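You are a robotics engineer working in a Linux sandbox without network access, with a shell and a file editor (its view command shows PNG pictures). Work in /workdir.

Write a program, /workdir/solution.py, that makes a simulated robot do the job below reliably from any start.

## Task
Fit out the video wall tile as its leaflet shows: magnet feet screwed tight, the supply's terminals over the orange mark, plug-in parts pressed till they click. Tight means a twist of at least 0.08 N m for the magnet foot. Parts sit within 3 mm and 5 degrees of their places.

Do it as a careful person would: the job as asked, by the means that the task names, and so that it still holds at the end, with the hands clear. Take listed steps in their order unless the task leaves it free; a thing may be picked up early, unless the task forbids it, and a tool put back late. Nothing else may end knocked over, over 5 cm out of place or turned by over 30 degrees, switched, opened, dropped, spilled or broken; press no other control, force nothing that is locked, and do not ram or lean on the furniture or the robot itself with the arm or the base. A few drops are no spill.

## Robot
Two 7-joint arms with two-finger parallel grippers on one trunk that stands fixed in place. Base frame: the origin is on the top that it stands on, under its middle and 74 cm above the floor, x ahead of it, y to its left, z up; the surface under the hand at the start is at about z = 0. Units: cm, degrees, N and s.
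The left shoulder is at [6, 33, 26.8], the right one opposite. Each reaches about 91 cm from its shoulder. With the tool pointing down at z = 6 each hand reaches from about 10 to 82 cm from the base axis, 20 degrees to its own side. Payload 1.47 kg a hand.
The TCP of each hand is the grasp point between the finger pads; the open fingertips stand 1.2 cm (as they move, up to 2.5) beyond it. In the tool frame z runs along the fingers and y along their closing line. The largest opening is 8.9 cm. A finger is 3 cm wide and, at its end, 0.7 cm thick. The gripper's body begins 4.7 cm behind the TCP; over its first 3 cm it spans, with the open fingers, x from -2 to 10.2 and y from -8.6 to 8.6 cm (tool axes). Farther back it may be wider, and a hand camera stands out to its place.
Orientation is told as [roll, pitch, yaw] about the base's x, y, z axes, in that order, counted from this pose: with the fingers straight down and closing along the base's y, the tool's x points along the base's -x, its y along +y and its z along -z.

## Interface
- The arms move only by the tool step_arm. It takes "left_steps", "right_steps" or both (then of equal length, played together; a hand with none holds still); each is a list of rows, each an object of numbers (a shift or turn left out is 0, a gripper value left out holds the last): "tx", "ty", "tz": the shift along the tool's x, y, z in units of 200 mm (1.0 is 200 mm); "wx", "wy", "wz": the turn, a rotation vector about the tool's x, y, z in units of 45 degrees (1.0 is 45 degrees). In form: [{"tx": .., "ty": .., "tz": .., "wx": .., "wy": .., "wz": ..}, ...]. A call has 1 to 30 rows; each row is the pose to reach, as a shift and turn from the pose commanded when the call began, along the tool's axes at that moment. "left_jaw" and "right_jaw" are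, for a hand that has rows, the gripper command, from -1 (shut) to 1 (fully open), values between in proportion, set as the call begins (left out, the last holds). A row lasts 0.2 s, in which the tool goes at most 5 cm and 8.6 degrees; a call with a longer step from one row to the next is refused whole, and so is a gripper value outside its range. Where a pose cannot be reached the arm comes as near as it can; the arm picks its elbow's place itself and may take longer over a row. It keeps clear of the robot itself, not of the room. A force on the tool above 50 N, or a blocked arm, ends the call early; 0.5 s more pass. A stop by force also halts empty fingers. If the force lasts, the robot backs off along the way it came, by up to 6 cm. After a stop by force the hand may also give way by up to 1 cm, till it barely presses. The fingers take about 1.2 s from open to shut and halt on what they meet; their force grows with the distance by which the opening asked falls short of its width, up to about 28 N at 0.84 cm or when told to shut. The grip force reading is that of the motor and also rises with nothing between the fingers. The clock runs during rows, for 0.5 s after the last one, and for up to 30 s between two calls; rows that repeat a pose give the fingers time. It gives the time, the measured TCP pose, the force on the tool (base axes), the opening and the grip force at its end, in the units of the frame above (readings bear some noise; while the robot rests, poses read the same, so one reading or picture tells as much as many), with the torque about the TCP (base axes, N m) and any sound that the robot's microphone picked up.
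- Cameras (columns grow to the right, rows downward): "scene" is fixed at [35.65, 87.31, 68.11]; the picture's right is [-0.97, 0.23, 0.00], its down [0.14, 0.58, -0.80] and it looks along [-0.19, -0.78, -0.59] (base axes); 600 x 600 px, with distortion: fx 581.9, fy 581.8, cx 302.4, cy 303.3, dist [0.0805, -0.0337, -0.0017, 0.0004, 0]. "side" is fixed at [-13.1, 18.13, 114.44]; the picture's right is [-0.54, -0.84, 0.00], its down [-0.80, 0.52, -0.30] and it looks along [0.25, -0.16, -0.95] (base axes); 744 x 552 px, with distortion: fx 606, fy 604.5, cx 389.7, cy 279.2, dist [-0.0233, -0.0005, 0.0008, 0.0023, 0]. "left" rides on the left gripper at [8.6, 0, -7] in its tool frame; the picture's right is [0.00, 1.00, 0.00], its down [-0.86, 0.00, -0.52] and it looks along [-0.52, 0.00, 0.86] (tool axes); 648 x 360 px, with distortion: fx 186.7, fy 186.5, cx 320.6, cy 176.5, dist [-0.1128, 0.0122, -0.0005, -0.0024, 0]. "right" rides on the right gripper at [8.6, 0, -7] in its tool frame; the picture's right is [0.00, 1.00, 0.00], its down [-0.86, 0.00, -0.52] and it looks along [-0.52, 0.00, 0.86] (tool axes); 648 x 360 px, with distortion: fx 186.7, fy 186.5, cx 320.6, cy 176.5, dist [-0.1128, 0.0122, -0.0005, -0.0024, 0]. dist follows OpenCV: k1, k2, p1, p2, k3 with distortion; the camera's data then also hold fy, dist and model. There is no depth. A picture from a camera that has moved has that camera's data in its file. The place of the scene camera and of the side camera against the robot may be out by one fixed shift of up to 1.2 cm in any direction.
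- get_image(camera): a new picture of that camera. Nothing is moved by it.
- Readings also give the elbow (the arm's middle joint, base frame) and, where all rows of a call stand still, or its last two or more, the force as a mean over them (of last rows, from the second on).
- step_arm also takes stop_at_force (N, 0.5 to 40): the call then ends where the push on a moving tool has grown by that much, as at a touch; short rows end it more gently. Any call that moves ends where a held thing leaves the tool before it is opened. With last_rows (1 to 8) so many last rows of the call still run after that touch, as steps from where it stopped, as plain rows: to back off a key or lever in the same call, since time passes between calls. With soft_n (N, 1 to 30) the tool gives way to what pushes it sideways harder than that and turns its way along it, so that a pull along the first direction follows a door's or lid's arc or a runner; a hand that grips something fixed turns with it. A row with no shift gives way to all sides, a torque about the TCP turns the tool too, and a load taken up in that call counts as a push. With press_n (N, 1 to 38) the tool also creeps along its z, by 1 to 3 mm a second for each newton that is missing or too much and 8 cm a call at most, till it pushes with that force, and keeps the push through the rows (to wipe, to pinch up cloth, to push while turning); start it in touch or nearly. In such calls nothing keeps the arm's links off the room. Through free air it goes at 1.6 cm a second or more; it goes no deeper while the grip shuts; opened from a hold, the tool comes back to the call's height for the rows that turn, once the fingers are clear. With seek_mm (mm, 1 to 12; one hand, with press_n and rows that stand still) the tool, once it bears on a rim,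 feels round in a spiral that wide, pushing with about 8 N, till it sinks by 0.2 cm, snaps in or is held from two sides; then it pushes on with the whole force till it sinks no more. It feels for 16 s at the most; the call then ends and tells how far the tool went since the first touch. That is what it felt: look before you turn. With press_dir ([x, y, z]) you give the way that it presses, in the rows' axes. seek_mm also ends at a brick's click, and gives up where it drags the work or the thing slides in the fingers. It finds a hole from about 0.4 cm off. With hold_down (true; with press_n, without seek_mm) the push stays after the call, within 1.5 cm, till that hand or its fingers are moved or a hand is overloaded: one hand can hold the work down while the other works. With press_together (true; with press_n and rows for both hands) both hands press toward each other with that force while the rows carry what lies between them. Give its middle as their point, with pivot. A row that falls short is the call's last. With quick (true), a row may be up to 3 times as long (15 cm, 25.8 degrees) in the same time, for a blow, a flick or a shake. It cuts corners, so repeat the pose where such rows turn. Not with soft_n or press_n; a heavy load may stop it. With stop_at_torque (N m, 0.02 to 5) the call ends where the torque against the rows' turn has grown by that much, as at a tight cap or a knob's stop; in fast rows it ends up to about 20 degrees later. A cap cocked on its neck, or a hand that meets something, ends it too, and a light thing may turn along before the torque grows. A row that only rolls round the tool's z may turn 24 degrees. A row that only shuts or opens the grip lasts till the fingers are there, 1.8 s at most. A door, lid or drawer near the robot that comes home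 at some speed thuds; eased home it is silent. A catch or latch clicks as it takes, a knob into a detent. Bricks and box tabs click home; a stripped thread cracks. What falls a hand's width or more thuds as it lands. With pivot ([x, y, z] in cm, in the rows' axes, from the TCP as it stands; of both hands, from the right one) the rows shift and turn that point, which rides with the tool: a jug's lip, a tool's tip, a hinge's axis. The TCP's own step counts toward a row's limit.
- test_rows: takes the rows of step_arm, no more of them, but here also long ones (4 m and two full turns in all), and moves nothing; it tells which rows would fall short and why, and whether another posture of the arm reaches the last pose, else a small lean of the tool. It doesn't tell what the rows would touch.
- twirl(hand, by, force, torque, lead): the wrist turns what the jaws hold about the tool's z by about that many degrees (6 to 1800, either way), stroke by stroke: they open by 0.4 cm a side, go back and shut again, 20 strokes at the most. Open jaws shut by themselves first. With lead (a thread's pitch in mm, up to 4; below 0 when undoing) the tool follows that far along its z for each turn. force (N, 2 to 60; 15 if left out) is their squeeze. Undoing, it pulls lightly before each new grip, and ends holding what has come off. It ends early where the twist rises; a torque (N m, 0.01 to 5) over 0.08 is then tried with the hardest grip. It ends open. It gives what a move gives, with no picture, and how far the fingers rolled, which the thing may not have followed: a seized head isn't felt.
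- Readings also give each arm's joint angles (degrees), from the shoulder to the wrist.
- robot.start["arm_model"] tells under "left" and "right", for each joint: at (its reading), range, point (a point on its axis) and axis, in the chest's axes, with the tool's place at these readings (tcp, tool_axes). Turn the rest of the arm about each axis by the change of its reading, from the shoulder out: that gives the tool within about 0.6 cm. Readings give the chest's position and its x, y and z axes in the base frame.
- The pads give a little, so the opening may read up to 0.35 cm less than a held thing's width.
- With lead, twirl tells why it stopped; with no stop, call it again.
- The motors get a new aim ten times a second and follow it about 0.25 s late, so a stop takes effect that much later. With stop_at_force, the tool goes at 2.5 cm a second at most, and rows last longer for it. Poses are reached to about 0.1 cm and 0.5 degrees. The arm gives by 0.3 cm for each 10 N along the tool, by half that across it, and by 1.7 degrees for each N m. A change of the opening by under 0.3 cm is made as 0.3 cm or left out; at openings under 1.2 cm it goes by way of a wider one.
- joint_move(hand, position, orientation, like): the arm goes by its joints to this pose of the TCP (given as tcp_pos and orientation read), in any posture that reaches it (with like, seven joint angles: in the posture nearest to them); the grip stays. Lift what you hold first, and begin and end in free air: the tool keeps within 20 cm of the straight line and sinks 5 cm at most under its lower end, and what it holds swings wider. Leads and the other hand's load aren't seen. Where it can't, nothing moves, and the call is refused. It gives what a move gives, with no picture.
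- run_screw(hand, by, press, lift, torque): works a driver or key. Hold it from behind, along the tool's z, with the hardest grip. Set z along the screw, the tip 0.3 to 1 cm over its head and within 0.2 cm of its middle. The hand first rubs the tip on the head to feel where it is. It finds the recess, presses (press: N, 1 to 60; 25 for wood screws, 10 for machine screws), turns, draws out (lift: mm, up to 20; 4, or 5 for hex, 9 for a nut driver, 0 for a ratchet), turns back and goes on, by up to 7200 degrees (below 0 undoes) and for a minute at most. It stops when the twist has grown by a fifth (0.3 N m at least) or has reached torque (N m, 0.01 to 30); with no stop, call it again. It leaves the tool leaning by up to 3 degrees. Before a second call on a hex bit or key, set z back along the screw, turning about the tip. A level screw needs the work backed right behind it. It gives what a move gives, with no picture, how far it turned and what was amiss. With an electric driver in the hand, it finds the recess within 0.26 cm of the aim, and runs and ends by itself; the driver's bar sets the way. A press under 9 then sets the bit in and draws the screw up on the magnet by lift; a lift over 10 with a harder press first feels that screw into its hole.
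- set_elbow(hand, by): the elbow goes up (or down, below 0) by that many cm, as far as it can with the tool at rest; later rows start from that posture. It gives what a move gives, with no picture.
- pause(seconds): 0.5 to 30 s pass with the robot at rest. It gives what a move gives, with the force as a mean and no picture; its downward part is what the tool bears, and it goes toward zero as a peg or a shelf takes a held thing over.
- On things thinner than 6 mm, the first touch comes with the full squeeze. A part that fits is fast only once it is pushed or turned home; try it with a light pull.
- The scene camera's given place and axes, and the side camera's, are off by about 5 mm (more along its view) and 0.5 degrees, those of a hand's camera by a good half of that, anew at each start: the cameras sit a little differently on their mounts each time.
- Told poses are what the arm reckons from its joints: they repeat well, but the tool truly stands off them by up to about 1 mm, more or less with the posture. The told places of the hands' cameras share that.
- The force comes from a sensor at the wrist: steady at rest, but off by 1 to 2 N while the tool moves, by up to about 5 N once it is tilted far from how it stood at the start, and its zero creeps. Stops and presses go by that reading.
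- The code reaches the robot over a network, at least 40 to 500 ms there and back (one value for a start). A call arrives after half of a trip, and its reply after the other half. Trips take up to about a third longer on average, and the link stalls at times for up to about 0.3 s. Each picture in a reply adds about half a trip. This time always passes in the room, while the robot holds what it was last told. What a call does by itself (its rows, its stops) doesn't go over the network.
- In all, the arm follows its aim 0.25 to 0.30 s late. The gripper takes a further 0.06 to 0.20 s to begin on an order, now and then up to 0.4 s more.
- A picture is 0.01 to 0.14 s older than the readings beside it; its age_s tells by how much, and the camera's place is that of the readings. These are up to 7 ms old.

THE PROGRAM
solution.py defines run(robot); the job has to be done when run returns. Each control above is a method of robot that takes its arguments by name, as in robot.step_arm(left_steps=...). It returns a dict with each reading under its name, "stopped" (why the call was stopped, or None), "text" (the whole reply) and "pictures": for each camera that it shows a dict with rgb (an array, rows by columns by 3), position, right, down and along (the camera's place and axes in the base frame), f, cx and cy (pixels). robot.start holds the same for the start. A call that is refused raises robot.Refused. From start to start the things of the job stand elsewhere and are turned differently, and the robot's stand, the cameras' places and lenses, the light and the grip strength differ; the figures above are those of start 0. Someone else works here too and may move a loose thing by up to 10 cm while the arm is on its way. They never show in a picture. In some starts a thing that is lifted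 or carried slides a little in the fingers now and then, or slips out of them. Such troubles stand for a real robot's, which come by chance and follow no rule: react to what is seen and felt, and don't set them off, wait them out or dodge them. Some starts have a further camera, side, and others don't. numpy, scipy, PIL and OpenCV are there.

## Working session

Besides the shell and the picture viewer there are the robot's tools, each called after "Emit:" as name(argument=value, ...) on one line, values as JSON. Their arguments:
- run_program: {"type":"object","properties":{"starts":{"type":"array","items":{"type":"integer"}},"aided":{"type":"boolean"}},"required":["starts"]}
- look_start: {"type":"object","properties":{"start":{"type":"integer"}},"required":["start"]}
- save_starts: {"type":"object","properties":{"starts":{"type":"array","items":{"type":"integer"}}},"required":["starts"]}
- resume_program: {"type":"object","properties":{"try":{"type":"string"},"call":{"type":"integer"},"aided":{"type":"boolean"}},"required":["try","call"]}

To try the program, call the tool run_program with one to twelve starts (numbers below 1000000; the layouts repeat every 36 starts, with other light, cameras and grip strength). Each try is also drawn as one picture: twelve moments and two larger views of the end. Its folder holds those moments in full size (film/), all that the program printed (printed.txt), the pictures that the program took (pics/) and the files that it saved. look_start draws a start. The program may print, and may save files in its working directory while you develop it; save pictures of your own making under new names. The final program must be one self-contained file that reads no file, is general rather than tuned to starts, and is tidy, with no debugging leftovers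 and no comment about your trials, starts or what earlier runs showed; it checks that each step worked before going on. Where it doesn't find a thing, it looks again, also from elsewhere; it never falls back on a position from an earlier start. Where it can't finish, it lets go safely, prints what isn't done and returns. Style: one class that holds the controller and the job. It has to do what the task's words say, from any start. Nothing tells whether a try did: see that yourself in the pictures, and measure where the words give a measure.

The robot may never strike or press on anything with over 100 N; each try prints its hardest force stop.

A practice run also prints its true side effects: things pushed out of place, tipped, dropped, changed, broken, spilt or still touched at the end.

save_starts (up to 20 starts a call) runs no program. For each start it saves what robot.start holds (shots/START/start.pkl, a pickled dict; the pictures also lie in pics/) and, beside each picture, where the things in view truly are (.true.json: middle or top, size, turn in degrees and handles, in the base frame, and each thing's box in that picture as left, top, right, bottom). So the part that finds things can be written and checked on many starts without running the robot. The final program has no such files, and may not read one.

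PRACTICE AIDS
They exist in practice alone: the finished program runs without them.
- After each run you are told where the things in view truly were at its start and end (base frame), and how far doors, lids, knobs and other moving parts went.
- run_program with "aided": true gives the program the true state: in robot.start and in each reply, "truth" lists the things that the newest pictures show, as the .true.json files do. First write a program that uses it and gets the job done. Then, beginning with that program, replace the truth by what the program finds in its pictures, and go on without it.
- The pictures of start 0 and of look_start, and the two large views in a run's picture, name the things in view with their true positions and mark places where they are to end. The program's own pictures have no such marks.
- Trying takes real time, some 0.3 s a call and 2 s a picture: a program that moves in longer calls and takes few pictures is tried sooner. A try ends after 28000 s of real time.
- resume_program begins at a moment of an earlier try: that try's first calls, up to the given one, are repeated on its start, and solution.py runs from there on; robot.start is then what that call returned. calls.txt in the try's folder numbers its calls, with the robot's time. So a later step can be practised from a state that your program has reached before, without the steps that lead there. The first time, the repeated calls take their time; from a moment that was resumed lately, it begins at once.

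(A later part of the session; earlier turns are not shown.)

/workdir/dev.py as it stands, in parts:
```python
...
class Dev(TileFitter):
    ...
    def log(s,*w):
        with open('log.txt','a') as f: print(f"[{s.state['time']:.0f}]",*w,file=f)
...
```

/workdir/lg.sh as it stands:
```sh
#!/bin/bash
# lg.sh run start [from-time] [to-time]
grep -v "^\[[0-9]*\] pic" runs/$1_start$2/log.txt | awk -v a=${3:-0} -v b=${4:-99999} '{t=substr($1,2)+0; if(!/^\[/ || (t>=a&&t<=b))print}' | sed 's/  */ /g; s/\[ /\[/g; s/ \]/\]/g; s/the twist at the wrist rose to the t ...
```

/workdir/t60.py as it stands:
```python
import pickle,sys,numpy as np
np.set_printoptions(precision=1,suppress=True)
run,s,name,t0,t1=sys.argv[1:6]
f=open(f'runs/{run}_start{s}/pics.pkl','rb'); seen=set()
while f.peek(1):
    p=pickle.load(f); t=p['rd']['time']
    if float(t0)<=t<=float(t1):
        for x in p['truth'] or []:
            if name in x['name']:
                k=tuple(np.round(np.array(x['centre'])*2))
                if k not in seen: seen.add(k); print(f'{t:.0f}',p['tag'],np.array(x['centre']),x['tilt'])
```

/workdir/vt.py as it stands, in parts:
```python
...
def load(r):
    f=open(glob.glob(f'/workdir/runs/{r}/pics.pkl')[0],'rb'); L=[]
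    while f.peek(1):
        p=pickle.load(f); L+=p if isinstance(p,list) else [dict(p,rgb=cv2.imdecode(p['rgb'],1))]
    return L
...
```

Emit:
resume_program(try="060_start146", call=348, aided=true)

```text
start 146: the program ran to its end; ended at 1220 s after 93 calls; force stops 0; side effects: none; picture: runs/065_start146/film.png
truly, at the start (base frame, cm): power supply middle [41.0, -56.2, 1.5], turned -45.0 degrees; hub cover middle [27.4, -33.9, 1.5], turned -57.0 degrees; magnet foot middle [7.9, 21.7, 1.2], turned -114.0 degrees; magnet foot middle [57.7, 17.6, 1.2], turned -58.0 degrees; magnet foot middle [11.8, -1.0, 1.2], turned -176.0 degrees; magnet foot middle [16.5, 1.6, 1.2], turned 114.0 degrees; locating pin middle [20.0, 5.4, 0.7], turned -170.0 degrees; locating pin middle [33.0, 8.3, 0.7], turned -64.0 degrees; side lock middle [39.5, 31.7, 0.8], turned -99.0 degrees; side lock middle [18.9, 21.6, 0.8], turned -42.0 degrees; power inlet middle [59.9, -37.5, 1.4], turned -8.0 degrees; power outlet middle [51.9, -46.1, 1.4], turned -175.0 degrees; carrying handle middle [43.7, 23.3, 0.7], turned -2.0 degrees; hub board middle [13.7, -48.3, 0.9], turned 176.0 degrees; receiving card middle [44.2, -35.3, 0.8], turned 108.0 degrees; tile leaflet middle [62.4, -9.0, 13.3], turned -90.0 degrees
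truly, at the end (base frame, cm): power supply middle [41.0, -56.2, 1.5], turned -45.0 degrees; hub cover middle [27.4, -33.9, 1.5], turned -57.0 degrees; magnet foot middle [46.6, -19.1, 3.9], turned 153.0 degrees; magnet foot middle [26.4, -19.1, 3.9], turned -22.0 degrees; magnet foot middle [46.6, 1.1, 3.9], turned 155.0 degrees; magnet foot middle [26.4, 1.1, 3.9], turned -16.0 degrees; locating pin middle [20.0, 5.4, 0.7], turned -170.0 degrees; locating pin middle [33.0, 8.3, 0.7], turned -64.0 degrees; side lock middle [39.5, 31.7, 0.8], turned -99.0 degrees; side lock middle [18.9, 21.6, 0.8], turned -42.0 degrees; power inlet middle [59.9, -37.5, 1.4], turned -8.0 degrees; power outlet middle [51.9, -46.1, 1.4], turned -175.0 degrees; carrying handle middle [43.7, 23.3, 0.7], turned -2.0 degrees; hub board middle [13.7, -48.3, 0.9], turned 176.0 degrees; receiving card middle [44.2, -35.3, 0.8], turned 108.0 degrees; video wall tile middle [36.5, -9.0, 2.2], turned -90.0 degrees
```

```bash
cd /workdir; for r in 065_start146; do echo == $r; grep -v "pic " runs/$r/log.txt | cut -c1-200; done; python3 t60.py 065 146 "magnet foot" 0 3000
```

```text
== 065_start146
[950] restored 851.2 install
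[954] road 8 True 3
[972] -- magnet foot
[984] measured 1 [15.52 -5.54  0.98] [1.45 1.23 1.23]  90.0
[992] take left give 1.96 3.46 [0.04 0.04] 0.73 0.69 0.2
[1006] road 9 False 3
[1030] TRUE left [-0.15  0.02 -0.04] tilt 45 44.9
[1032] TRUE left [-0.15  0.02 -0.04] tilt 45 44.9
[1032] meet [0.19 0.46] [-0.17  0.02 -0.09] 2.88 [45.48 25.44 10.08]
[1045] road 8 False 2
[1058] TRUE right [ 0.08 -0.    0.08] tilt 0 0.1
[1058] in hand [ 0.05 -0.01] 1.69 0.83 0.85
[1064] rim -0.03
[1068] probe [0. 0.] [-0.03  0.03] 0.28 0.28
[1218] turned 2135.0 the twist at the wrist rose to the torque asked for 
[1218] at [-0.04 -0.01 -0.04]
[1220] magnet foot fitted
978 examine [15.4 -5.6  1. ] 90
978 examine [ 26.4 -19.1   3.9] 0
978 examine [46.6  1.1  3.9] 0
978 examine [26.4  1.1  3.9] 0
1030 hand_over [46.3 23.2  9.9] 45
1058 sight [ 46.8 -18.9   7.2] 0
```

```bash
cd /workdir; cat dl.sh; for s in 144 145 148 149 150 151 152 153 154; do echo == $s; grep -E "^\[[0-9]+\] [a-z ]+: |LOST|no travel|thud|shove|road plain" runs/060_start$s/log.txt | cut -c1-170; done
```

```text
#!/bin/bash
# one line per drop: dl.sh run start [t0 t1]
./lg.sh $1 $2 $3 $4 | grep "DROP\|traced\|measured\|GAVE\|SUNK\| fitted$\|\] [a-z ]*: \|shove\|LOST\|Error" | grep -v "dropped\|searched" | sed 's/np.float64//g; s/ [a-z]* [a-z]* fitted$/ OK/; s/^\[[0-9]*\] [a-z ]*: //; s/it is not where it was thought to be/NT/; s/the fingers did not get hold of it/nohold/; s/the fingers have no room to take it or to push it/NOPUSH/; s/the fingers had no room to take it/noroom/; s/no camera gets a view of it/noview/; s/it is no longer where it was/gone/; s/it slipped out of the fingers/SLIP/; s/the arm cannot come down there/nodown/; s/there is no free way for the arm/noway/; s/measured \([0-9]\) \(\[[^]]*\]\) \[\([0-9.]*\)[^]]*\]/m\1\2\3/;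 s/TILTED /T/; s/ \(0\|90\|180\|42\)\.0$//; s/\(\.[0-9]\)[0-9]\([] ]\)/\1\2/g; s/  */ /g; s/DROP [a-z]* /DROP /; s/\] m/]m/; s/^\[[0-9]*\] \(traced\|OK\|GAVE\|SUNK\)/\1/' | cut -c1-110 | tr '\n' '|' | sed 's/|\(\[[0-9]*\] \(DROP\| *LOST\)\)/\n\1/g' | awk -v n=${MIN:-0} 'gsub(/\|/,"|")>=n' | cut -c1-${CAP:-700}; echo
== 144
[2224] carrying handle: it had to be searched for
[2232] carrying handle: it is not where it was thought to be
[2246] carrying handle: it is not where it was thought to be
[2300] carrying handle: it had to be searched for
== 145
[884] magnet foot: the arm cannot come down there
[905] magnet foot: the arm cannot come down there
[927] magnet foot: the arm cannot come down there
[950] no travel left True [ 77.25  51.04  -0.    56.86  -0.    72.1  121.84]
[950] magnet foot: there is no free way for the arm
[972] no travel left True [ 77.25  51.04  -0.    56.86  -0.    72.1  136.84]
[972] magnet foot: there is no free way for the arm
[980] magnet foot: it had to be searched for
[1001] magnet foot: the arm cannot come down there
[1026] magnet foot: the arm cannot come down there
[1048] magnet foot: the arm cannot come down there
[1067] magnet foot: the arm cannot come down there
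== 148
[346] magnet foot: the fingers did not get hold of it
[870]   LOST in step_arm [array([ 23.06, -62.43,  38.82]), array([33.04,  7.89,  6.69])] None None
[870] magnet foot: it slipped out of the fingers
[946]   > pause r seconds=0.5 tcp [ 52.51 -39.38  21.79] F [ 0.1 -0.3  0.6] mean [0.23, -0.47, 0.57] M [0.06 0.   0.01] w 8.84 |  {'heard': 'thud'}
[950] magnet foot: it had to be searched for
== 149
[902] magnet foot: it is not in its seat
[917] magnet foot: it is not where it was thought to be
[983]   LOST in joint_move [array([ 23.01, -62.48,  38.82]), array([18.89, -9.3 ,  8.54])] None None
[983] magnet foot: it slipped out of the fingers
[1016] no travel right True [-60.6 -25.3   0.4 114.8   0.2  90.6  -0.3]
[1084] magnet foot: it had to be searched for
[2400] carrying handle: it does not meet its socket
== 150
[207] magnet foot: it has slid in the fingers
[530] magnet foot: the fingers did not get hold of it
[1410] hub cover: it does not meet its socket
[1532] power supply: it is caught
[1819] side lock: the fingers had no room to take it
== 151
[558] magnet foot: the fingers did not get hold of it
[791] magnet foot: it is not where it was thought to be
[802] magnet foot: it is not where it was thought to be
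[814] magnet foot: it is not where it was thought to be
[827] magnet foot: it is not where it was thought to be
[839] magnet foot: it is not where it was thought to be
[866] magnet foot: it had to be searched for
== 152
== 153
[1343]   LOST in step_arm [array([ 32.68, -34.16,   7.51]), array([23.07, 62.39, 38.8 ])] None None
[1343] receiving card: it slipped out of the fingers
[1364] receiving card: it had to be searched for
[2093] side lock: it does not go into its socket
== 154
[1051] hub board: the fingers did not get hold of it
```

```bash
cd /workdir; ./lg.sh 060 145 850 1200 | cut -c1-200; echo; ./lg.sh 060 148 320 365 | cut -c1-200;  ./lg.sh 060 148 840 1060 | cut -c1-200; python3 t60.py 060 148 "magnet foot" 840 1100
```

```text
[854] road 8 False 3
[867] TRUE left [-0.05 -0.06 0.02] tilt 1 0.2
[867] in hand [-0.12 0.02] -3.07 0.69 0.65
[872] rim 0.1
[877] probe [0. 0.] [-0.12 0.05] 0.29 0.29
[877] at [0. 0. 0.41]
[882] refused left [21.13 -33.98 13.34] [72.2 52.2 0.4 55.9 12.3 72.9 83.2] 21.36
[883] refused left [21.13 -33.98 13.34] [74.73 51.62 0.2 56.38 6.15 72.5 72.52] 10.68
[884] foot: the arm cannot come down there
[884] -- foot
[896] measured 0 [21.34 -34.19 4.22] [1.41 1.12 0.83] 0.0
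[901] refused left [21.13 -33.98 13.34] [65.2 33.6 3.1 90.6 28.1 55.7 -8.4] 55.24
[902] refused left [21.13 -33.98 13.34] [71.23 42.32 1.55 73.72 14.05 63.9 19.22] 27.62
[904] refused left [21.13 -33.98 13.34] [74.24 46.68 0.77 65.29 7.02 68. 33.03] 13.81
[905] foot: the arm cannot come down there
[905] -- foot
[916] measured 0 [21.36 -34.2 4.24] [1.42 1.06 0.88] 0.0
[921] refused left [21.13 -33.98 13.34] [65.5 33.6 2.8 90.6 28.3 55.7 -8.4] 85.24
[923] refused left [21.13 -33.98 13.34] [71.38 42.32 1.4 73.73 14.15 63.9 34.22] 42.62
[924] refused left [21.13 -33.98 13.34] [74.31 46.68 0.7 65.29 7.07 68. 55.53] 21.31
[926] refused left [21.13 -33.98 13.34] [75.78 48.86 0.35 61.07 3.53 70.05 66.19] 10.66
[927] foot: the arm cannot come down there
[927] -- foot
[939] measured 0 [21.35 -34.19 4.22] [1.45 1.31 1.29] 0.0
[945] refused left [21.13 -33.98 13.34] [65.1 33.6 3.1 90.7 28.4 55.7 -8.3] 130.14
[947] refused left [21.13 -33.98 13.34] [71.18 42.32 1.55 73.78 14.2 63.9 56.77] 65.07
[949] refused left [21.13 -33.98 13.34] [74.21 46.68 0.77 65.32 7.1 68. 89.31] 32.54
[950] refused left [21.13 -33.98 13.34] [75.73 48.86 0.39 61.09 3.55 70.05 105.58] 16.27
[950] no travel left True [77.25 51.04 -0. 56.86 -0. 72.1 121.84]
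[950] foot: there is no free way for the arm
[950] -- foot
[962] measured 0 [21.37 -34.2 4.28] [1.42 1.27 1.21] 0.0
[967] refused left [21.13 -33.98 13.34] [65.7 33.5 2.5 90.8 28.7 55.6 -8.6] 145.44
[969] refused left [21.13 -33.98 13.34] [71.48 42.27 1.25 73.83 14.35 63.85 64.12] 72.72
[971] refused left [21.13 -33.98 13.34] [74.36 46.65 0.62 65.34 7.17 67.97 100.48] 36.36
[972] refused left [21.13 -33.98 13.34] [75.81 48.85 0.31 61.1 3.58 70.04 118.66] 18.18
[972] no travel left True [77.25 51.04 -0. 56.86 -0. 72.1 136.84]
[972] foot: there is no free way for the arm
[972] -- foot
[980] traced [22.1 -33.8 4.6 1.46] [24.5 -31.9 3.5 0.57]
[980] foot: it had to be searched for
[980] -- foot
[992] measured 0 [21.35 -34.18 4.14] [1.38 1.3 1.29] 0.0
[999] refused left [21.13 -33.98 13.34] [68.5 45. 0.8 67.9 30.2 65.7 86.6] 30.2
[1000] refused left [21.13 -33.98 13.34] [72.88 48.02 0.4 62.38 15.1 68.9 96.72] 15.1
[1001] foot: the arm cannot come down there
[1001] -- foot
[1014] measured 0 [21.36 -34.2 4.28] [1.42 1.33 1.3] 0.0
[1020] refused left [21.13 -33.98 13.34] [65.5 33.6 2.4 89.4 28.2 57. -8.1] 99.94
[1022] refused left [21.13 -33.98 13.34] [71.38 42.32 1.2 73.13 14.1 64.55 41.87] 49.97
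[1024] refused left [21.13 -33.98 13.34] [74.31 46.68 0.6 64.99 7.05 68.32 66.86] 24.99
[1025] refused left [21.13 -33.98 13.34] [75.78 48.86 0.3 60.92 3.52 70.21 79.35] 12.49
[1026] foot: the arm cannot come down there
[1026] -- foot
[1039] measured 0 [21.33 -34.18 4.2] [1.43 1.34 1.22] 0.0
[1045] refused left [21.13 -33.98 13.34] [65.5 33.8 2.4 89.2 28.3 57.1 -8.2] 32.35
[1046] refused left [21.13 -33.98 13.34] [71.38 42.42 1.2 73.02 14.15 64.6 -18.18] 16.18
[1048] foot: the arm cannot come down there
[1048] -- foot
[1058] measured 0 [21.35 -34.18 4.29] [1.42 1.12 1.01] 0.0
[1064] refused left [21.13 -33.98 13.34] [65.9 33.7 1.8 89.1 28.6 57.4 -8.3] 32.25
[1066] refused left [21.13 -33.98 13.34] [71.58 42.37 0.9 72.97 14.3 64.75 -3.23] 16.13
[1067] foot: the arm cannot come down there
[1071] -- foot
[1082] measured 0 [21.36 -34.21 4.27] [1.43 1.32 1.31] 0.0
[1108] top right 0.54
[1125] refused left [21.13 -33.98 12.34] [39.08 26.14 3.95 73.4 -2.35 82.71 91.47] 38.18
[1128] refused left [21.13 -33.98 12.34] [58.16 38.76 1.97 65.64 -1.18 76.71 106.66] 19.09
[1132] > step_arm l tcp [21.11 -33.96 12.14] F [0.5 0.1 0.] mean None M [-0.01 0.08 -0.02] w 3.48 | {'left hand out of reach, approached as far as the arm can': 'row 1 (r

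[337] take left fit 1.96 3.46 [0.01 0.] 0.82 0.76 0.0
[344] width 0.0
[345] stuck [-0.04 0.05 -0.04] 0.41 [0.5 0. 0.3] 3.48 None
[346] foot: the fingers did not get hold of it
[346] -- foot
[361] measured 0 [3.21 9. 1.15] [1.74 1.74 1.13] 0.0
[857] take left fit 1.96 3.46 [0.04 0.] 0.82 0.78 0.3
[870] LOST in step_arm [array([23.06, -62.43, 38.82]), array([33.04, 7.89, 6.69])] None None
[870] foot: it slipped out of the fingers
[873] -- foot
[946] > pause r seconds=0.5 tcp [52.51 -39.38 21.79] F [0.1 -0.3 0.6] mean [0.23, -0.47, 0.57] M [0.06 0. 0.01] w 8.84 | {'heard': 'thud'}
[950] traced [34.4 -52.1 1.2 0.43]
[950] foot: it had to be searched for
[950] -- foot
[961] measured 2 [12.16 4.25 1.15] [1.37 1.13 1.11] 180.0
[968] take right give 0.4 1.9 [0.02 0.] 0.81 0.7 1.74
[979] road 4 False 5
[991] refused right [17.34 6.17 21.03] [119.3 19.5 -50.4 172.6 31. -65. 164.2] 77.47
[1004] TRUE right [-0.05 -0.04 -0.] tilt 90 90.0
[1006] TRUE right [-0.05 -0.03 -0.] tilt 90 90.0
[1006] meet [0.04 0.93] [0.01 0.03 0.03] 7.05 [17.33 6.17 15.03]
[1015] > step_arm r tcp [15.24 0.41 15.] F [0.9 -0.4 1.1] mean None M [-0.16 0.04 0.15] w 1.28 | {'right hand out of reach, approached as far as the arm can': "row 5 (row
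[1030] road 9 False 3
[1042] TRUE left [0.02 -0.03 0.] tilt 1 0.28
[1042] in hand [-0.01 -0.01] 1.47 0.8 0.79
[1048] rim 0.04
[1053] probe [0. 0.] [-0.07 -0.06] 0.26 0.26
857 take [31.4  7.9  1.2] 0
857 take [21.4  1.1  3.9] 0
857 take [ 41.6 -19.2   3.9] 0
857 take [41.6  1.   3.9] 0
886 see_again [30.6  8.9 -1.5] 0
892 see_again [29.8  8.7 -1.5] 1
897 see_again [29.2  8.3 -1.5] 0
909 see_again [27.5  7.9 -1.5] 0
920 see_again [26.   7.7 -1.4] 0
929 see_again [26.1  8.2 -1.5] 1
935 see_again [25.8  8.5 -1.5] 0
941 see_again [25.3  8.6 -1.1] 5
946 see_again [19.2  9.7  1.7] 135
950 see_again [12.1  4.3  1.2] 180
1004 hand_over [18.4  9.1 14.9] 90
1042 sight [ 21.4 -19.1   7.4] 1
```

```bash
cd /workdir; ./lg.sh 060 149 800 1200 | cut -c1-200; python3 t60.py 060 149 "magnet foot" 800 1200; ./lg.sh 060 149 2360 2510 | cut -c1-200
```

```text
[821] take right fit 1.96 3.46 [0.07 0.] 0.77 0.74 0.0
[835] road 11 False 3
[854] TRUE right [-0.05 0.01 0.05] tilt 1 0.14
[854] in hand [-0.04 0.] 2.09 0.79 0.74
[860] rim 0.07
[865] probe [0. 0.] [-0.03 0.] 0.27 0.27
[886] turned 240.0 the grip shut on nothing 
[886] at [0.02 0.1 0.63]
[901] top right -0.34
[902] foot: it is not in its seat
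[902] -- foot
[917] measured 1 [46.59 -28.59 6.69] [0.43 0.41 0.41] 90.0
[917] foot: it is not where it was thought to be
[917] -- foot
[932] measured 1 [39.31 -27.89 3.32] [1.18 1.15 1.15] 90.0
[939] measured 1 [39.3 -27.88 3.28] [1.18 1.15 1.15] 90.0
[961] take left move 2.3 3.2 [0.17 0.56] 0.67 0.69 2.03
[973] road 7 False 3
[983] LOST in joint_move [array([23.01, -62.48, 38.82]), array([18.89, -9.3 , 8.54])] None None
[983] foot: it slipped out of the fingers
[983] -- foot
[1008] refused right [22.98 -62.43 38.9] [-115.8 -14.8 -6.1 112.6 8.4 82.3 26.8] 55.2
[1008] refused right [7.07 -70.15 37.07] [-115.8 -14.8 -6.1 112.6 8.4 82.3 26.8] 27.6
[1011] refused right [7.07 -70.15 37.07] [-102. -17.43 -4.47 113.15 6.35 84.38 20.02] 13.8
[1013] refused right [22.98 -62.43 38.9] [-88.2 -20.05 -2.85 113.7 4.3 86.45 13.25] 27.6
[1013] refused right [15.74 -67.22 38.] [-88.2 -20.05 -2.85 113.7 4.3 86.45 13.25] 13.8
[1016] refused right [22.98 -62.43 38.9] [-74.4 -22.68 -1.22 114.25 2.25 88.52 6.47] 13.8
[1016] no travel right True [-60.6 -25.3 0.4 114.8 0.2 90.6 -0.3]
[1084] traced [12.9 -4.7 1. 1.25] [14.8 -2.4 1. 0.71]
[1084] foot: it had to be searched for
[1084] -- foot
[1097] measured 1 [13.46 -4.75 0.98] [1.6 1.41 1.34] 90.0
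[1112] take left give 1.96 3.46 [0.16 0.98] 0.71 0.54 0.52
[1127] road 7 False 3
[1144] TRUE left [-0.06 0.11 -0.07] tilt 45 45.1
[1147] TRUE left [-0.06 0.11 -0.07] tilt 45 45.1
[1147] meet [0.06 0.32] [0.05 0.01 -0.02] 2.27 [46. 1.45 10.1]
[1163] road 6 False 2
[1174] TRUE right [0.04 0.07 -0.08] tilt 1 0.14
[1174] in hand [-0.04 0.] 0.54 0.71 0.71
[1181] rim -0.1
[1186] probe [0. 0.] [-0.03 -0.02] 0.28 0.28
821 take [16.1 14.   1.2] 0
821 take [26.3 -8.8  3.9] 0
821 take [ 26.3 -29.    3.9] 0
821 take [46.5 -8.8  3.9] 0
854 sight [ 46.6 -29.2   7.3] 1
909 examine [ 39.2 -27.8   3.4] 90
988 see_again [13.5 -4.7  1. ] 90
1144 hand_over [46.1 -0.8  9.9] 45
[2361] TRUE right [-0.1 -0. 0.01] tilt 45 45.1
[2364] TRUE right [-0.05 -0.06 0.05] tilt 45 45.1
[2364] meet [0.79 2.25] [-0.73 -0.28 0.12] 2.91 [26.15 18.3 11.16]
[2379] road 8 False 2
[2392] TRUE left [0.22 -0.08 -0.69] tilt 1 0.1
[2392] in hand [0.06 0.03] 2.15 0.61 0.72
[2400] rim -0.64
[2400] carrying handle: it does not meet its socket
[2403] road 8 False 2
[2423] -- carrying handle
[2432] measured 0 [16.01 5.68 2.08] [1.61 1.34 1.33] 0.0
[2447] take right fit 1.4 2.9 [0.03 0.16] 0.91 0.93 0.25
[2458] road 9 False 3
[2472] TRUE right [0.04 -0.01 -0.02] tilt 0 0.1
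[2472] in hand [0.01 -0.03] 1.78 0.51 0.57
[2478] rim 0.1
[2490] probe [0. 0.] [-0.01 -0.01] 0.16 0.69
[2495] push [-4.2 -2.4 27.] snap 0.14 [-0.08 -0.05] 5
[2496] at [-0.09 -0.05 -0.01]
[2500] carrying handle fitted
[2504] the tile is fitted out
```

```bash
cd /workdir; cat job3.py; grep -c SUNK runs/*/log.txt | grep -v ":0"; cat > t73.py <<'E'
import glob,re,pickle,numpy as np
np.set_printoptions(precision=1,suppress=True)
for f in sorted(glob.glob('runs/0[3-6]*/log.txt')):
    L=open(f).read().splitlines(); ev=[]
    for i,l in enumerate(L):
        if 'LOST' in l and i+1<len(L) and 'foot' in L[i+1] or 'DROP' in l and 'foot' in l:
            t=float(l[1:l.index(']')]); take=next((x for x in L[i::-1] if '] take' in x or '] meet' in x),'')
            ev.append((t,re.sub(r'array|\s+',' ',l)[:110],take[:34]))
    if not ev: continue
    P=[]; g=open(f.replace('log.txt','pics.pkl'),'rb')
    while g.peek(1):
        p=pickle.load(g); P+=[(q['rd']['time'],[(np.array(x['centre']),x['tilt']) for x in q['truth'] or [] if 'magnet foot' in x['name']]) for q in (p if isinstance(p,list) else [p])]
    for t,l,take in ev:
        sunk=any(c[2]<0 and c[2]>-5 for tt,T in P if t<tt<t+90 for c,_ in T)
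        print(f[5:17],'SUNK' if sunk else '    ',l,'|',take)
E
python3 t73.py
```

```text
class Stress(Dev):
    """drops parts on their way, as a slip would"""
    KINDS=range(0,10); DROPS=1; LIMIT=15
    def __init__(s,robot):
        super().__init__(robot); s.R=np.random.default_rng(int(abs(s.state['left_tcp_pos'][0]*1000+s.cameras['left'].optics['focal'][0]*100))); s.due=s.DROPS; s.armed=False; s.sunk=0
    def drop(s,h):
        part=s.held[h]; s.due-=1; s.armed=False
        if part.kind.joint=='screwed' and s.R.random()<0 and s.tool(h)[2,2]<-.9:
            T=s.tool(h)@pose(turn=rot('x',s.R.choice([-40,40])))
            q,ok=s.inverse(h,T,[s.joints(h)])
            if ok[0] and s.clearance(h,q,s.obstacles())[0]>1: s.glide(h,T)
        P=s.tool(h)@part.in_hand; c=carry(P,part.body.middle); s.held[h]=None
        s.set_jaws(h,part.width+1); s.call('pause',seconds=1.5); s.snap(h,'drop')
        T=[t for t in s.pics[-1]['truth'] or [] if t['name']==part.kind.name and not any(np.linalg.norm(middle(f)-t['centre'])<.9 for f in s.fitted+[x for x in s.others(part) if x.like>.56])]
        t=min(T,key=lambda t:np.linalg.norm((t['centre']-c)[:2]),default=None)
        s.note('DROP',part.kind.name,c.round(1),'tilt',round(np.degrees(np.arccos(P[2,2].clip(-1,1)))),'->',t and (t['centre'],t['tilt']).__str__(),'TILE' if t and np.abs(carry(inv(s.tile),t['centre'])[:2]).max()<12.6 else '')
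        s.upset.append(part.kind.name); s.slipped_at=s.tool(h)[:3,3]
        if t and t['centre'][2]<.3: s.slipped_at=None; s.skip(part.kind,'SUNK')
        raise Setback('dropped')
    def skip(s,made,why):
        s.log(why,made.name); s.fitted.append(Record(kind=made,body=made.body,place=pose((0,0,-300)),seat=s.free_seats(made)[0])); s.due=s.DROPS; s.setbacks=0
    def hop(s,h,*a,**k):
        r=super().hop(h,*a,**k)
        if s.held[h] and not s.held[OTHER[h]] and s.due>0 and s.tool(h)[0,3]>8 and s.R.random()<.17: s.drop(h)
        return r
    def sight(s,h,seat):
        if s.due>0: s.drop(h)
        return super().sight(h,seat)
    def tick_off(s,p,seat): s.due=s.DROPS if p.kind.joint=='screwed' else 1; return super().tick_off(p,seat)
    def screw(s,h):
        part,s.held[h]=s.held[h],None; r=s.call('twirl',hand=h,by=400,force=15,torque=.12,lead=.7); s.held[h]=part; part.tight=True
        s.note('turned',r.get('fingers rolled'),r['stopped']); return not r['stopped']
    def run(s):
        s.find_tile(); s.survey(SPOTS)
        for made in PARTS: s.due=0; s.persist(s.free_tight_spot,made,lambda moved:not moved,4)
        for i in s.KINDS:
            made=PARTS[i]; s.due=s.DROPS
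            while s.free_seats(made):
                if not s.persist(s.advance,made,lambda _:not s.free_seats(made),s.LIMIT):
                    s.skip(made,'GAVEUP')
                    if i==1: s.skip(PARTS[2],'SKIPPED')
        s.withdraw()
def run(robot):
    s=Stress(robot)
    try: s.run()
    except Exception:
        import traceback; s.log(traceback.format_exc()); print('EXC')
    finally:
        s.dump()
runs/041_start51/log.txt:1
runs/041_start57/log.txt:1
runs/041_start80/log.txt:1
runs/042_start40/log.txt:1
runs/042_start51/log.txt:1
runs/043_start45/log.txt:1
runs/043_start81/log.txt:1
runs/043_start99/log.txt:1
035_start38/ SUNK [116] LOST in joint_move [ ([ 23.07, -62.38, 38.78]),  ([51.51, 14.24, 12.13])] stopped (left hand): the held  | [104] take left fit 1.96 3.46 [0.2
035_start38/ SUNK [174] LOST in joint_move [ ([ 23.06, -62.41, 38.78]),  ([13.41, -4.01, 9.82])] stopped (left hand): the held t | [162] take left move 1.96 3.46 [0.
035_start38/      [781] LOST in joint_move [ ([-32.72, -49.37, 38.82]),  ([ 16.51, -11.33, 10.68])] stopped (left hand): the hel | [764] take left fit 1.96 3.46 [0.0
041_start40/      [141] DROP magnet foot [21.3 0.9 9.8] tilt 0 -> ([18.8, 8.0, 1.0], 90)  | [123] take left fit 1.96 3.46 [0.3
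041_start40/      [224] DROP magnet foot [14.3 11.8 6.8] tilt 5 -> ([16.5, 11.1, 1.2], 180)  | [207] take left fit 1.96 3.46 [0.1
041_start40/      [404] DROP magnet foot [18.9 -1.2 9.7] tilt 117 -> ([15.0, 0.3, 1.0], 90)  | [385] take left move 2.3 2.66 [0.1
041_start40/      [448] DROP magnet foot [13.8 -3.6 7.2] tilt 90 -> ([13.9, -3.5, 1.0], 90)  | [429] take left move 1.96 3.46 [0.
041_start40/      [668] DROP magnet foot [ 41.5 -19.1 7.3] tilt 1 -> ([41.6, -19.1, 4.3], 0) TILE | [642] take right fit 1.96 3.46 [0.
041_start40/      [810] DROP magnet foot [38.5 28.6 30.3] tilt 57 -> ([41.2, 35.0, 1.2], 180)  | [789] take right fit 1.96 3.46 [0.
041_start40/      [870] DROP magnet foot [37.6 6.9 15. ] tilt 90 -> ([24.9, 22.2, 2.5], 180)  | [844] take left give 0.4 1.9 [0.21
041_start45/      [137] DROP magnet foot [ 21.3 -23.8 7.3] tilt 0 -> ([21.4, -23.9, 4.3], 0) TILE | [117] take right move 1.96 3.46 [0
041_start45/      [268] DROP magnet foot [ 41.6 -43.8 7.4] tilt 0 -> ([41.6, -43.7, 4.6], 0) TILE | [246] take right fit 1.96 3.46 [0.
041_start45/      [405] DROP magnet foot [ 10.8 -12.4 7.5] tilt 90 -> ([4.9, -12.6, 1.0], 90)  | [382] take left move 1.96 3.46 [0.
041_start45/      [491] DROP magnet foot [ 38.2 -16.2 12.4] tilt 66 -> ([33.2, -17.9, 1.0], 90)  | [470] take left give 1.96 3.46 [0.
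041_start45/      [651] DROP magnet foot [ 23.1 -41.1 8.8] tilt 0 -> ([20.7, -41.8, 3.4], 90) TILE | [626] take left move 1.96 3.46 [0.
041_start46/      [164] DROP magnet foot [24.9 6.8 10.2] tilt 40 -> ([29.4, 12.1, 3.6], 180) TILE | [141] take right fit 1.96 3.46 [0.
041_start46/      [245] DROP magnet foot [49.3 37.5 8.5] tilt 3 -> ([54.7, 38.8, 1.2], 180)  | [226] take left fit 1.96 3.46 [0.0
041_start46/      [412] DROP magnet foot [23. 47.9 8.5] tilt 12 -> ([21.0, 44.7, 1.2], 180)  | [394] take left fit 1.96 3.46 [0.0
041_start46/      [466] DROP magnet foot [44.5 41.8 10.1] tilt 143 -> ([43.3, 58.0, 1.0], 90)  | [441] take left give 0.4 1.9 [0.04
041_start46/      [797] DROP magnet foot [46. 48.1 9.5] tilt 49 -> ([45.1, 48.7, 1.2], 180)  | [776] take left move 2.3 3.8 [0.05
041_start46/      [842] DROP magnet foot [43.1 38.6 9.9] tilt 151 -> ([45.6, 27.1, 1.0], 90)  | [818] take left give 0.4 1.9 [0.02
041_start46/      [1117] DROP magnet foot [14.8 7.9 11.1] tilt 153 -> ([15.7, 7.2, 1.2], 180)  | [1092] take left give 0.4 1.9 [0.1
041_start46/      [1166] DROP magnet foot [15.5 1.6 8.4] tilt 156 -> ([16.1, 1.2, 1.2], 180)  | [1143] take left give 0.4 1.9 [0.0
041_start48/      [109] DROP magnet foot [28.1 8.7 12.3] tilt 0 -> ([28.0, 8.9, 3.3], 42) TILE | [92] take right fit 1.96 3.46 [0.0
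041_start48/      [179] DROP magnet foot [21.4 19.3 11.5] tilt 90 -> ([19.4, 19.9, 1.2], 180)  | [161] take right move 1.96 2.32 [0
041_start48/      [372] LOST in step_arm [ ([19.4 , 33.08, 7.11]),  ([-32.54, 49.48, 38.72])] stopped in row 5 (right hand): the | [362] take right move 1.96 3.46 [0
041_start48/      [420] DROP magnet foot [35.1 24.5 8. ] tilt 9 -> ([36.8, 23.6, 1.0], 90)  | [402] take right move 1.96 3.46 [0
041_start48/      [462] DROP magnet foot [16.2 -3.8 7. ] tilt 90 -> ([18.6, -1.5, 1.0], 90)  | [441] take right move 2.3 3.8 [0.0
041_start48/      [645] DROP magnet foot [45.7 28.7 8.9] tilt 0 -> ([43.3, 29.4, 2.2], 41)  | [626] take left fit 1.96 3.46 [0.0
041_start48/      [702] DROP magnet foot [47.5 16.3 10.6] tilt 28 -> ([43.6, 19.0, 1.2], 180)  | [684] take right move 1.96 3.46 [0
041_start48/      [749] LOST in joint_move [ ([ 23.01, -62.44, 38.79]),  ([43.56, 19.07, 16.2 ])] stopped (left hand): the held  | [732] take left give 0.4 1.9 [0.1 
041_start51/      [146] DROP magnet foot [21.4 -4.2 9.9] tilt 0 -> ([20.8, -6.8, 3.4], 90) TILE | [122] take right fit 1.96 3.46 [0.
041_start51/      [231] DROP magnet foot [15.1 3.5 9.7] tilt 40 -> ([13.9, 3.4, 1.0], 90)  | [209] take right fit 1.96 3.46 [0.
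041_start51/ SUNK [445] DROP magnet foot [12.5 3.1 12.8] tilt 0 -> ([12.3, 3.2, -1.4], 1)  | [425] take right move 1.96 3.46 [0
041_start51/ SUNK [507] DROP magnet foot [22.9 -4.2 10.5] tilt 40 -> ([21.0, -6.7, 3.4], 90) TILE | [478] take right fit 1.96 3.46 [0.
041_start51/ SUNK [609] DROP magnet foot [37.7 1. 15. ] tilt 90 -> ([35.0, 4.3, 1.2], 180)  | [579] take right give 0.4 1.9 [0.0
041_start51/ SUNK [1054] DROP magnet foot [32.5 3.9 11.9] tilt 120 -> ([30.7, 6.8, 0.9], 41)  | [1026] take right give 0.4 1.9 [0.
041_start57/ SUNK [143] DROP magnet foot [48.5 22.6 12.2] tilt 41 -> ([52.8, 29.4, -1.4], 0)  | [118] take left fit 1.96 3.46 [0.2
041_start57/ SUNK [210] DROP magnet foot [46.7 -9.2 9.8] tilt 0 -> ([46.6, -9.1, 4.3], 0) TILE | [185] take right fit 1.96 3.46 [0.
041_start57/      [407] DROP magnet foot [23.9 19.4 9.1] tilt 1 -> ([24.9, 17.6, 1.0], 90)  | [387] take right fit 1.96 3.46 [0.
041_start57/      [457] DROP magnet foot [16.2 -2.3 6.9] tilt 90 -> ([19.8, -6.0, 1.2], 180)  | [434] take right move 1.96 3.46 [0
041_start63/      [118] DROP magnet foot [26.5 -9. 7.4] tilt 0 -> ([23.9, -17.3, 1.0], 90)  | [101] take left fit 1.96 3.46 [0.5
041_start63/      [355] DROP magnet foot [ 18.9 -11.9 7.8] tilt 90 -> ([19.0, -12.0, 1.2], 180)  | [334] take left give 1.96 3.46 [0.
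041_start63/      [597] DROP magnet foot [24.5 12.5 14.1] tilt 40 -> ([16.6, 16.7, 1.2], 180)  | [579] take right fit 1.96 3.46 [0.
041_start63/      [653] DROP magnet foot [22.8 15.7 9.8] tilt 153 -> ([21.5, 15.9, 1.2], 180)  | [633] take right give 0.4 1.3 [0.0
041_start63/      [868] DROP magnet foot [ 32. -22.8 18.2] tilt 61 -> ([46.8, 17.4, 1.2], 0)  | [848] meet [0.29 1.36] 0.71 [-0.2 
041_start63/      [959] DROP magnet foot [49. 3.1 12.9] tilt 40 -> ([51.3, 0.5, 1.0], 90)  | [938] take left fit 1.96 3.46 [0.2
041_start80/ SUNK [145] DROP magnet foot [26.4 -2.3 10.5] tilt 40 -> ([22.8, 2.6, -1.4], 1)  | [123] take left fit 1.96 3.46 [0.0
041_start80/ SUNK [200] DROP magnet foot [26.4 -3.9 9.8] tilt 0 -> ([26.4, -3.9, 4.3], 0) TILE | [181] take right fit 1.96 2.32 [0.
041_start80/      [451] DROP magnet foot [44. 23.4 21.9] tilt 140 -> ([48.8, 23.1, 1.0], 90)  | [430] take left move 1.96 3.46 [0.
041_start80/      [498] DROP magnet foot [37.4 15.2 9.6] tilt 60 -> ([27.2, 8.8, 1.2], 180)  | [474] take left give 1.96 3.46 [0.
041_start80/      [816] DROP magnet foot [39. 3.9 13.8] tilt 40 -> ([45.1, 3.6, 1.0], 90)  | [797] take right fit 1.96 3.46 [0.
041_start80/      [876] DROP magnet foot [30.5 7.7 7.8] tilt 87 -> ([27.2, 8.8, 1.2], 180)  | [855] take right move 1.96 2.32 [0
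042_start40/      [141] DROP magnet foot [17.1 -6.7 7.8] tilt 1 -> ([6.8, -16.6, 1.0], 90)  | [123] take left fit 1.96 3.46 [0.2
042_start40/      [304] DROP magnet foot [18.6 6. 7.5] tilt 9 -> ([17.2, 5.6, 1.0], 90)  | [282] take left fit 1.96 3.46 [0.2
042_start40/ SUNK [821] DROP magnet foot [24.3 3.5 8. ] tilt 0 -> ([23.9, 7.9, -1.5], 1)  | [802] take right fit 1.96 3.46 [0.
042_start40/      [1682] DROP magnet foot [34. 13.1 8.1] tilt 35 -> ([32.2, 6.6, 1.0], 90)  | [1660] meet [0.06 1.79] 0.91 [-0.0
042_start48/      [143] DROP magnet foot [35.2 37. 5.3] tilt 115 -> ([33.1, 37.0, 1.2], 180)  | [126] take left move 2.3 2.66 [0.2
042_start48/      [288] DROP magnet foot [36.5 17.2 7.3] tilt 145 -> ([34.5, 27.0, 1.0], 90)  | [265] take left give 0.4 1.9 [0.15
042_start48/      [789] DROP magnet foot [23.7 -8.7 8.7] tilt 83 -> ([20.2, -9.1, 1.0], 90)  | [765] take left give 1.96 3.46 [0.
042_start48/      [972] DROP magnet foot [46.6 -9. 7.3] tilt 0 -> ([46.6, -9.1, 4.3], 0) TILE | [949] meet [0.17 0.12] 0.91 [-0.16
042_start48/      [1271] DROP magnet foot [21.6 6.8 7.7] tilt 0 -> ([21.7, 6.9, 1.2], 0)  | [1254] take right fit 1.96 3.46 [0
042_start48/      [1392] DROP magnet foot [26.4 11.3 7.3] tilt 0 -> ([26.5, 11.1, 4.3], 0) TILE | [1373] take right fit 1.96 2.86 [0
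042_start51/      [156] DROP magnet foot [21.4 -4.2 7.3] tilt 0 -> ([21.7, -3.6, 4.2], 27) TILE | [132] take right fit 1.96 3.46 [0.
042_start51/      [360] DROP magnet foot [46.5 1. 7.4] tilt 0 -> ([45.5, 2.8, 1.0], 90)  | [335] take right fit 1.96 3.46 [0.
042_start51/ SUNK [878] DROP magnet foot [23.5 21.7 5.4] tilt 0 -> ([20.3, 29.0, -1.5], 1)  | [857] take right fit 1.96 3.46 [0.
042_start51/ SUNK [1009] DROP magnet foot [19. 4.1 7.8] tilt 1 -> ([19.5, 3.0, 1.2], 180)  | [988] take right move 1.96 3.46 [0
042_start51/ SUNK [1186] DROP magnet foot [32.9 -1.1 12.2] tilt 109 -> ([35.6, 9.8, 2.0], 90)  | [1158] take right give 0.4 1.9 [0.
042_start80/      [142] DROP magnet foot [21.9 -8.2 7.9] tilt 0 -> ([20.4, -7.8, 0.9], 41)  | [124] take left fit 1.96 3.46 [0.0
042_start80/      [288] DROP magnet foot [20.7 -6.7 7.6] tilt 42 -> ([19.2, -5.2, 1.2], 180)  | [273] take right move 1.96 2.86 [0
042_start80/      [563] DROP magnet foot [27.4 1.8 7.5] tilt 0 -> ([27.5, 1.8, 1.2], 0)  | [547] take right fit 1.96 3.46 [0.
042_start80/      [717] DROP magnet foot [46.6 -3.9 7.4] tilt 0 -> ([46.6, -3.9, 4.3], 0) TILE | [695] take right fit 1.96 3.46 [0.
042_start80/      [1178] DROP magnet foot [46.7 -4. 7.3] tilt 0 -> ([46.6, -3.9, 4.3], 0) TILE | [1155] take right fit 1.96 3.46 [0
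042_start80/      [1622] LOST in joint_move [ ([ 23.04, -62.43, 38.81]),  ([33.71, -6.79, 10.86])] stopped (left hand): the held | [1608] take left move 2.3 3.2 [0.0
043_start38/      [135] DROP magnet foot [26.3 1.2 7.4] tilt 0 -> ([26.4, 1.1, 4.3], 0) TILE | [111] take left fit 1.96 3.46 [0.1
043_start38/      [331] DROP magnet foot [ 26.3 -19. 7.4] tilt 0 -> ([24.7, -26.8, 1.0], 90)  | [311] take left move 1.96 3.46 [0.
043_start38/      [569] DROP magnet foot [46.6 1.2 6.1] tilt 0 -> ([46.6, 1.1, 4.3], 0) TILE | [548] take right fit 1.96 3.46 [0.
043_start38/      [701] DROP magnet foot [17.7 9.1 5. ] tilt 10 -> ([17.1, 7.7, 1.0], 90)  | [685] take right move 1.96 3.46 [0
043_start45/      [142] DROP magnet foot [ 21.9 -21.9 6.1] tilt 12 -> ([22.0, -18.5, 1.2], 180)  | [122] take left move 1.96 3.46 [0.
043_start45/ SUNK [318] DROP magnet foot [ 41.9 -18.7 5.9] tilt 0 -> ([42.0, -18.8, -1.4], 1)  | [297] take right fit 1.96 3.46 [0.
043_start45/ SUNK [370] DROP magnet foot [ 22.5 -27.1 8.4] tilt 0 -> ([21.4, -26.3, 3.6], 180) TILE | [352] take right move 1.96 3.46 [0
043_start45/ SUNK [823] DROP magnet foot [ 29.8 -11.4 4.2] tilt 28 -> ([31.6, -11.7, 0.9], 42)  | [798] meet [0.17 2.05] 0.79 [-0.06
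043_start51/      [170] DROP magnet foot [21.5 -4.1 7.4] tilt 0 -> ([21.4, -3.9, 4.3], 0) TILE | [142] take right fit 1.96 3.46 [0.
043_start51/      [445] DROP magnet foot [ 41.8 -24.2 7.3] tilt 0 -> ([41.6, -24.2, 4.3], 0) TILE | [410] take right fit 1.96 3.46 [0.
043_start51/      [732] DROP magnet foot [37.3 11.5 5.6] tilt 0 -> ([43.1, 10.8, 2.3], 90)  | [707] take right fit 1.96 3.46 [0.
043_start63/      [195] DROP magnet foot [ 39.2 -14. 6.5] tilt 72 -> ([38.4, -15.4, 1.2], 180)  | [172] take left give 1.96 3.46 [0.
043_start63/      [372] DROP magnet foot [15.8 19.3 6. ] tilt 17 -> ([14.0, 19.1, 1.0], 90)  | [350] take right move 1.96 3.46 [0
043_start63/      [571] DROP magnet foot [46.5 11.3 7.3] tilt 0 -> ([46.6, 11.1, 4.3], 0) TILE | [550] take right fit 1.96 3.46 [0.
043_start63/      [766] DROP magnet foot [26.4 11.2 7.3] tilt 0 -> ([26.4, 11.1, 4.3], 0) TILE | [746] take left fit 1.96 3.46 [0.0
043_start81/ SUNK [122] DROP magnet foot [ 42. -19. 5.9] tilt 0 -> ([42.0, -18.9, -1.3], 4)  | [104] take right fit 1.96 3.46 [0.
043_start81/ SUNK [174] DROP magnet foot [ 21.4 -23.9 7.3] tilt 0 -> ([21.4, -23.9, 4.3], 0) TILE | [154] take right move 1.96 3.46 [0
043_start81/      [700] DROP magnet foot [ 13.6 -12. 4.5] tilt 90 -> ([13.8, -12.1, 1.0], 90)  | [676] take left move 1.96 3.46 [0.
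043_start99/ SUNK [126] DROP magnet foot [16.3 -5.4 4.3] tilt 0 -> ([16.4, -5.7, -1.6], 1)  | [112] take left fit 1.96 3.46 [0.0
043_start99/ SUNK [181] DROP magnet foot [46.7 11.1 7.4] tilt 0 -> ([46.6, 11.1, 4.3], 0) TILE | [160] take right fit 1.96 3.46 [0.
043_start99/ SUNK [308] DROP magnet foot [18.4 10.9 7.8] tilt 0 -> ([17.2, 10.0, 1.0], 90)  | [291] take left move 1.96 3.46 [0.
043_start99/ SUNK [548] DROP magnet foot [49. 1.6 8.2] tilt 0 -> ([51.6, 1.8, 1.5], 148)  | [530] take right fit 1.96 3.46 [0.
045_start113      [327] LOST in joint_move [ ([-32.69, -49.42, 38.79]),  ([13.42, -5.55, 7.33])] stopped (left hand): the held t | [312] take left fit 1.96 3.46 [0.0
045_start119      [324] LOST in step_arm [ ([33.94, 22.54, 4.84]),  ([-32.54, 49.52, 38.84])] stopped in row 7 (right hand): the | [316] take right fit 1.96 3.46 [0.
045_start119      [449] LOST in joint_move [ ([-32.55, -49.41, 38.79]),  ([54.34, 6.45, 7.92])] stopped (left hand): the held th | [432] take left fit 1.96 3.46 [0.0
045_start119      [641] LOST in joint_move [ ([-32.63, -49.47, 38.83]),  ([ 26.62, -29.11, 10.49])] stopped (left hand): the hel | [614] take left fit 1.96 3.46 [0.0
045_start122 SUNK [787] LOST in joint_move [ ([ 22.98, -62.4 , 38.73]),  ([42.52, 13.35, 8.91])] stopped (left hand): the held t | [776] take left fit 1.96 3.46 [0.0
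045_start125      [541] LOST in step_arm [ ([23.35, 18.36, 6.91]),  ([-32.53, 49.38, 38.79])] stopped in row 4 (right hand): the | [531] take right fit 1.96 3.46 [0.
045_start126      [209] LOST in joint_move [ ([34.33, 19.45, 6.9 ]),  ([22.95, 62.44, 38.84])] stopped (right hand): the held th | [195] take right fit 1.96 3.46 [0.
045_start128      [388] LOST in joint_move [ ([-32.69, -49.41, 38.77]),  ([41.92, 18.79, 7.2 ])] stopped (left hand): the held t | [368] take left fit 1.96 3.46 [0.0
047_start0/l      [400] LOST in joint_move [ ([ 22.96, -62.45, 38.8 ]),  ([23.63, 15.94, 7.05])] stopped (left hand): the held t | [384] meet [0.04 0.83] 0.86 [ 0.01
047_start0/l SUNK [1065] LOST in joint_move [ ([25.27, 21.23, 8.72]),  ([-32.58, 49.47, 38.81])] stopped (right hand): the held  | [1052] take right move 1.96 3.46 [
047_start38/      [195] LOST in joint_move [ ([16. , -7.96, 6.5 ]),  ([23.01, 62.44, 38.79])] stopped (right hand): the held thi | [175] meet [0.09 2.52] 0.76 [-0.01
047_start38/      [621] LOST in joint_move [ ([16.7 , -7.33, 6.81]),  ([23.05, 62.42, 38.83])] stopped (right hand): the held th | [600] meet [0.16 0.62] 0.81 [-0.15
047_start38/ SUNK [1363] LOST in joint_move [ ([-32.66, -49.41, 38.76]),  ([21.16, -3.25, 9.88])] stopped (left hand): the held  | [1347] take left give 1.96 3.46 [0
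047_start38/ SUNK [1466] LOST in step_arm [ ([ 9.1 , 20.39, 6.95]),  ([22.94, 62.46, 38.82])] stopped in row 5 (right hand): the | [1457] take right move 1.96 3.46 [
053_start131      [660] LOST in joint_move [ ([-32.67, -49.47, 38.75]),  ([ 18.89, -12.96, 6.99])] stopped (left hand): the held | [643] take left give 1.96 3.46 [0.
053_start132      [986] LOST in joint_move [ ([ 22.98, -62.49, 38.75]),  ([ 20.38, -10.94, 7.56])] stopped (left hand): the held | [970] take left give 1.96 3.46 [0.
053_start135      [1471] LOST in step_arm [ ([-32.62, -49.47, 38.78]),  ([26.6 , -7.44, 6.66])] stopped in row 7 (left hand): th | [1462] take left move 2.3 3.2 [0.1
053_start138      [591] LOST in step_arm [ ([36.79, 0.17, 4.98]),  ([23.05, 62.43, 38.76])] stopped in row 7 (right hand): the h | [580] take right fit 1.96 3.46 [0.
053_start142 SUNK [544] LOST in step_arm [ ([36.12, 8.59, 5.07]),  ([23.02, 62.41, 38.8 ])] stopped in row 7 (right hand): the h | [534] take right fit 1.96 3.46 [0.
060_start148 SUNK [870] LOST in step_arm [ ([ 23.06, -62.43, 38.82]),  ([33.04, 7.89, 6.69])] None None | [857] take left fit 1.96 3.46 [0.0
060_start149      [983] LOST in joint_move [ ([ 23.01, -62.48, 38.82]),  ([18.89, -9.3 , 8.54])] None None | [961] take left move 2.3 3.2 [0.17
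```

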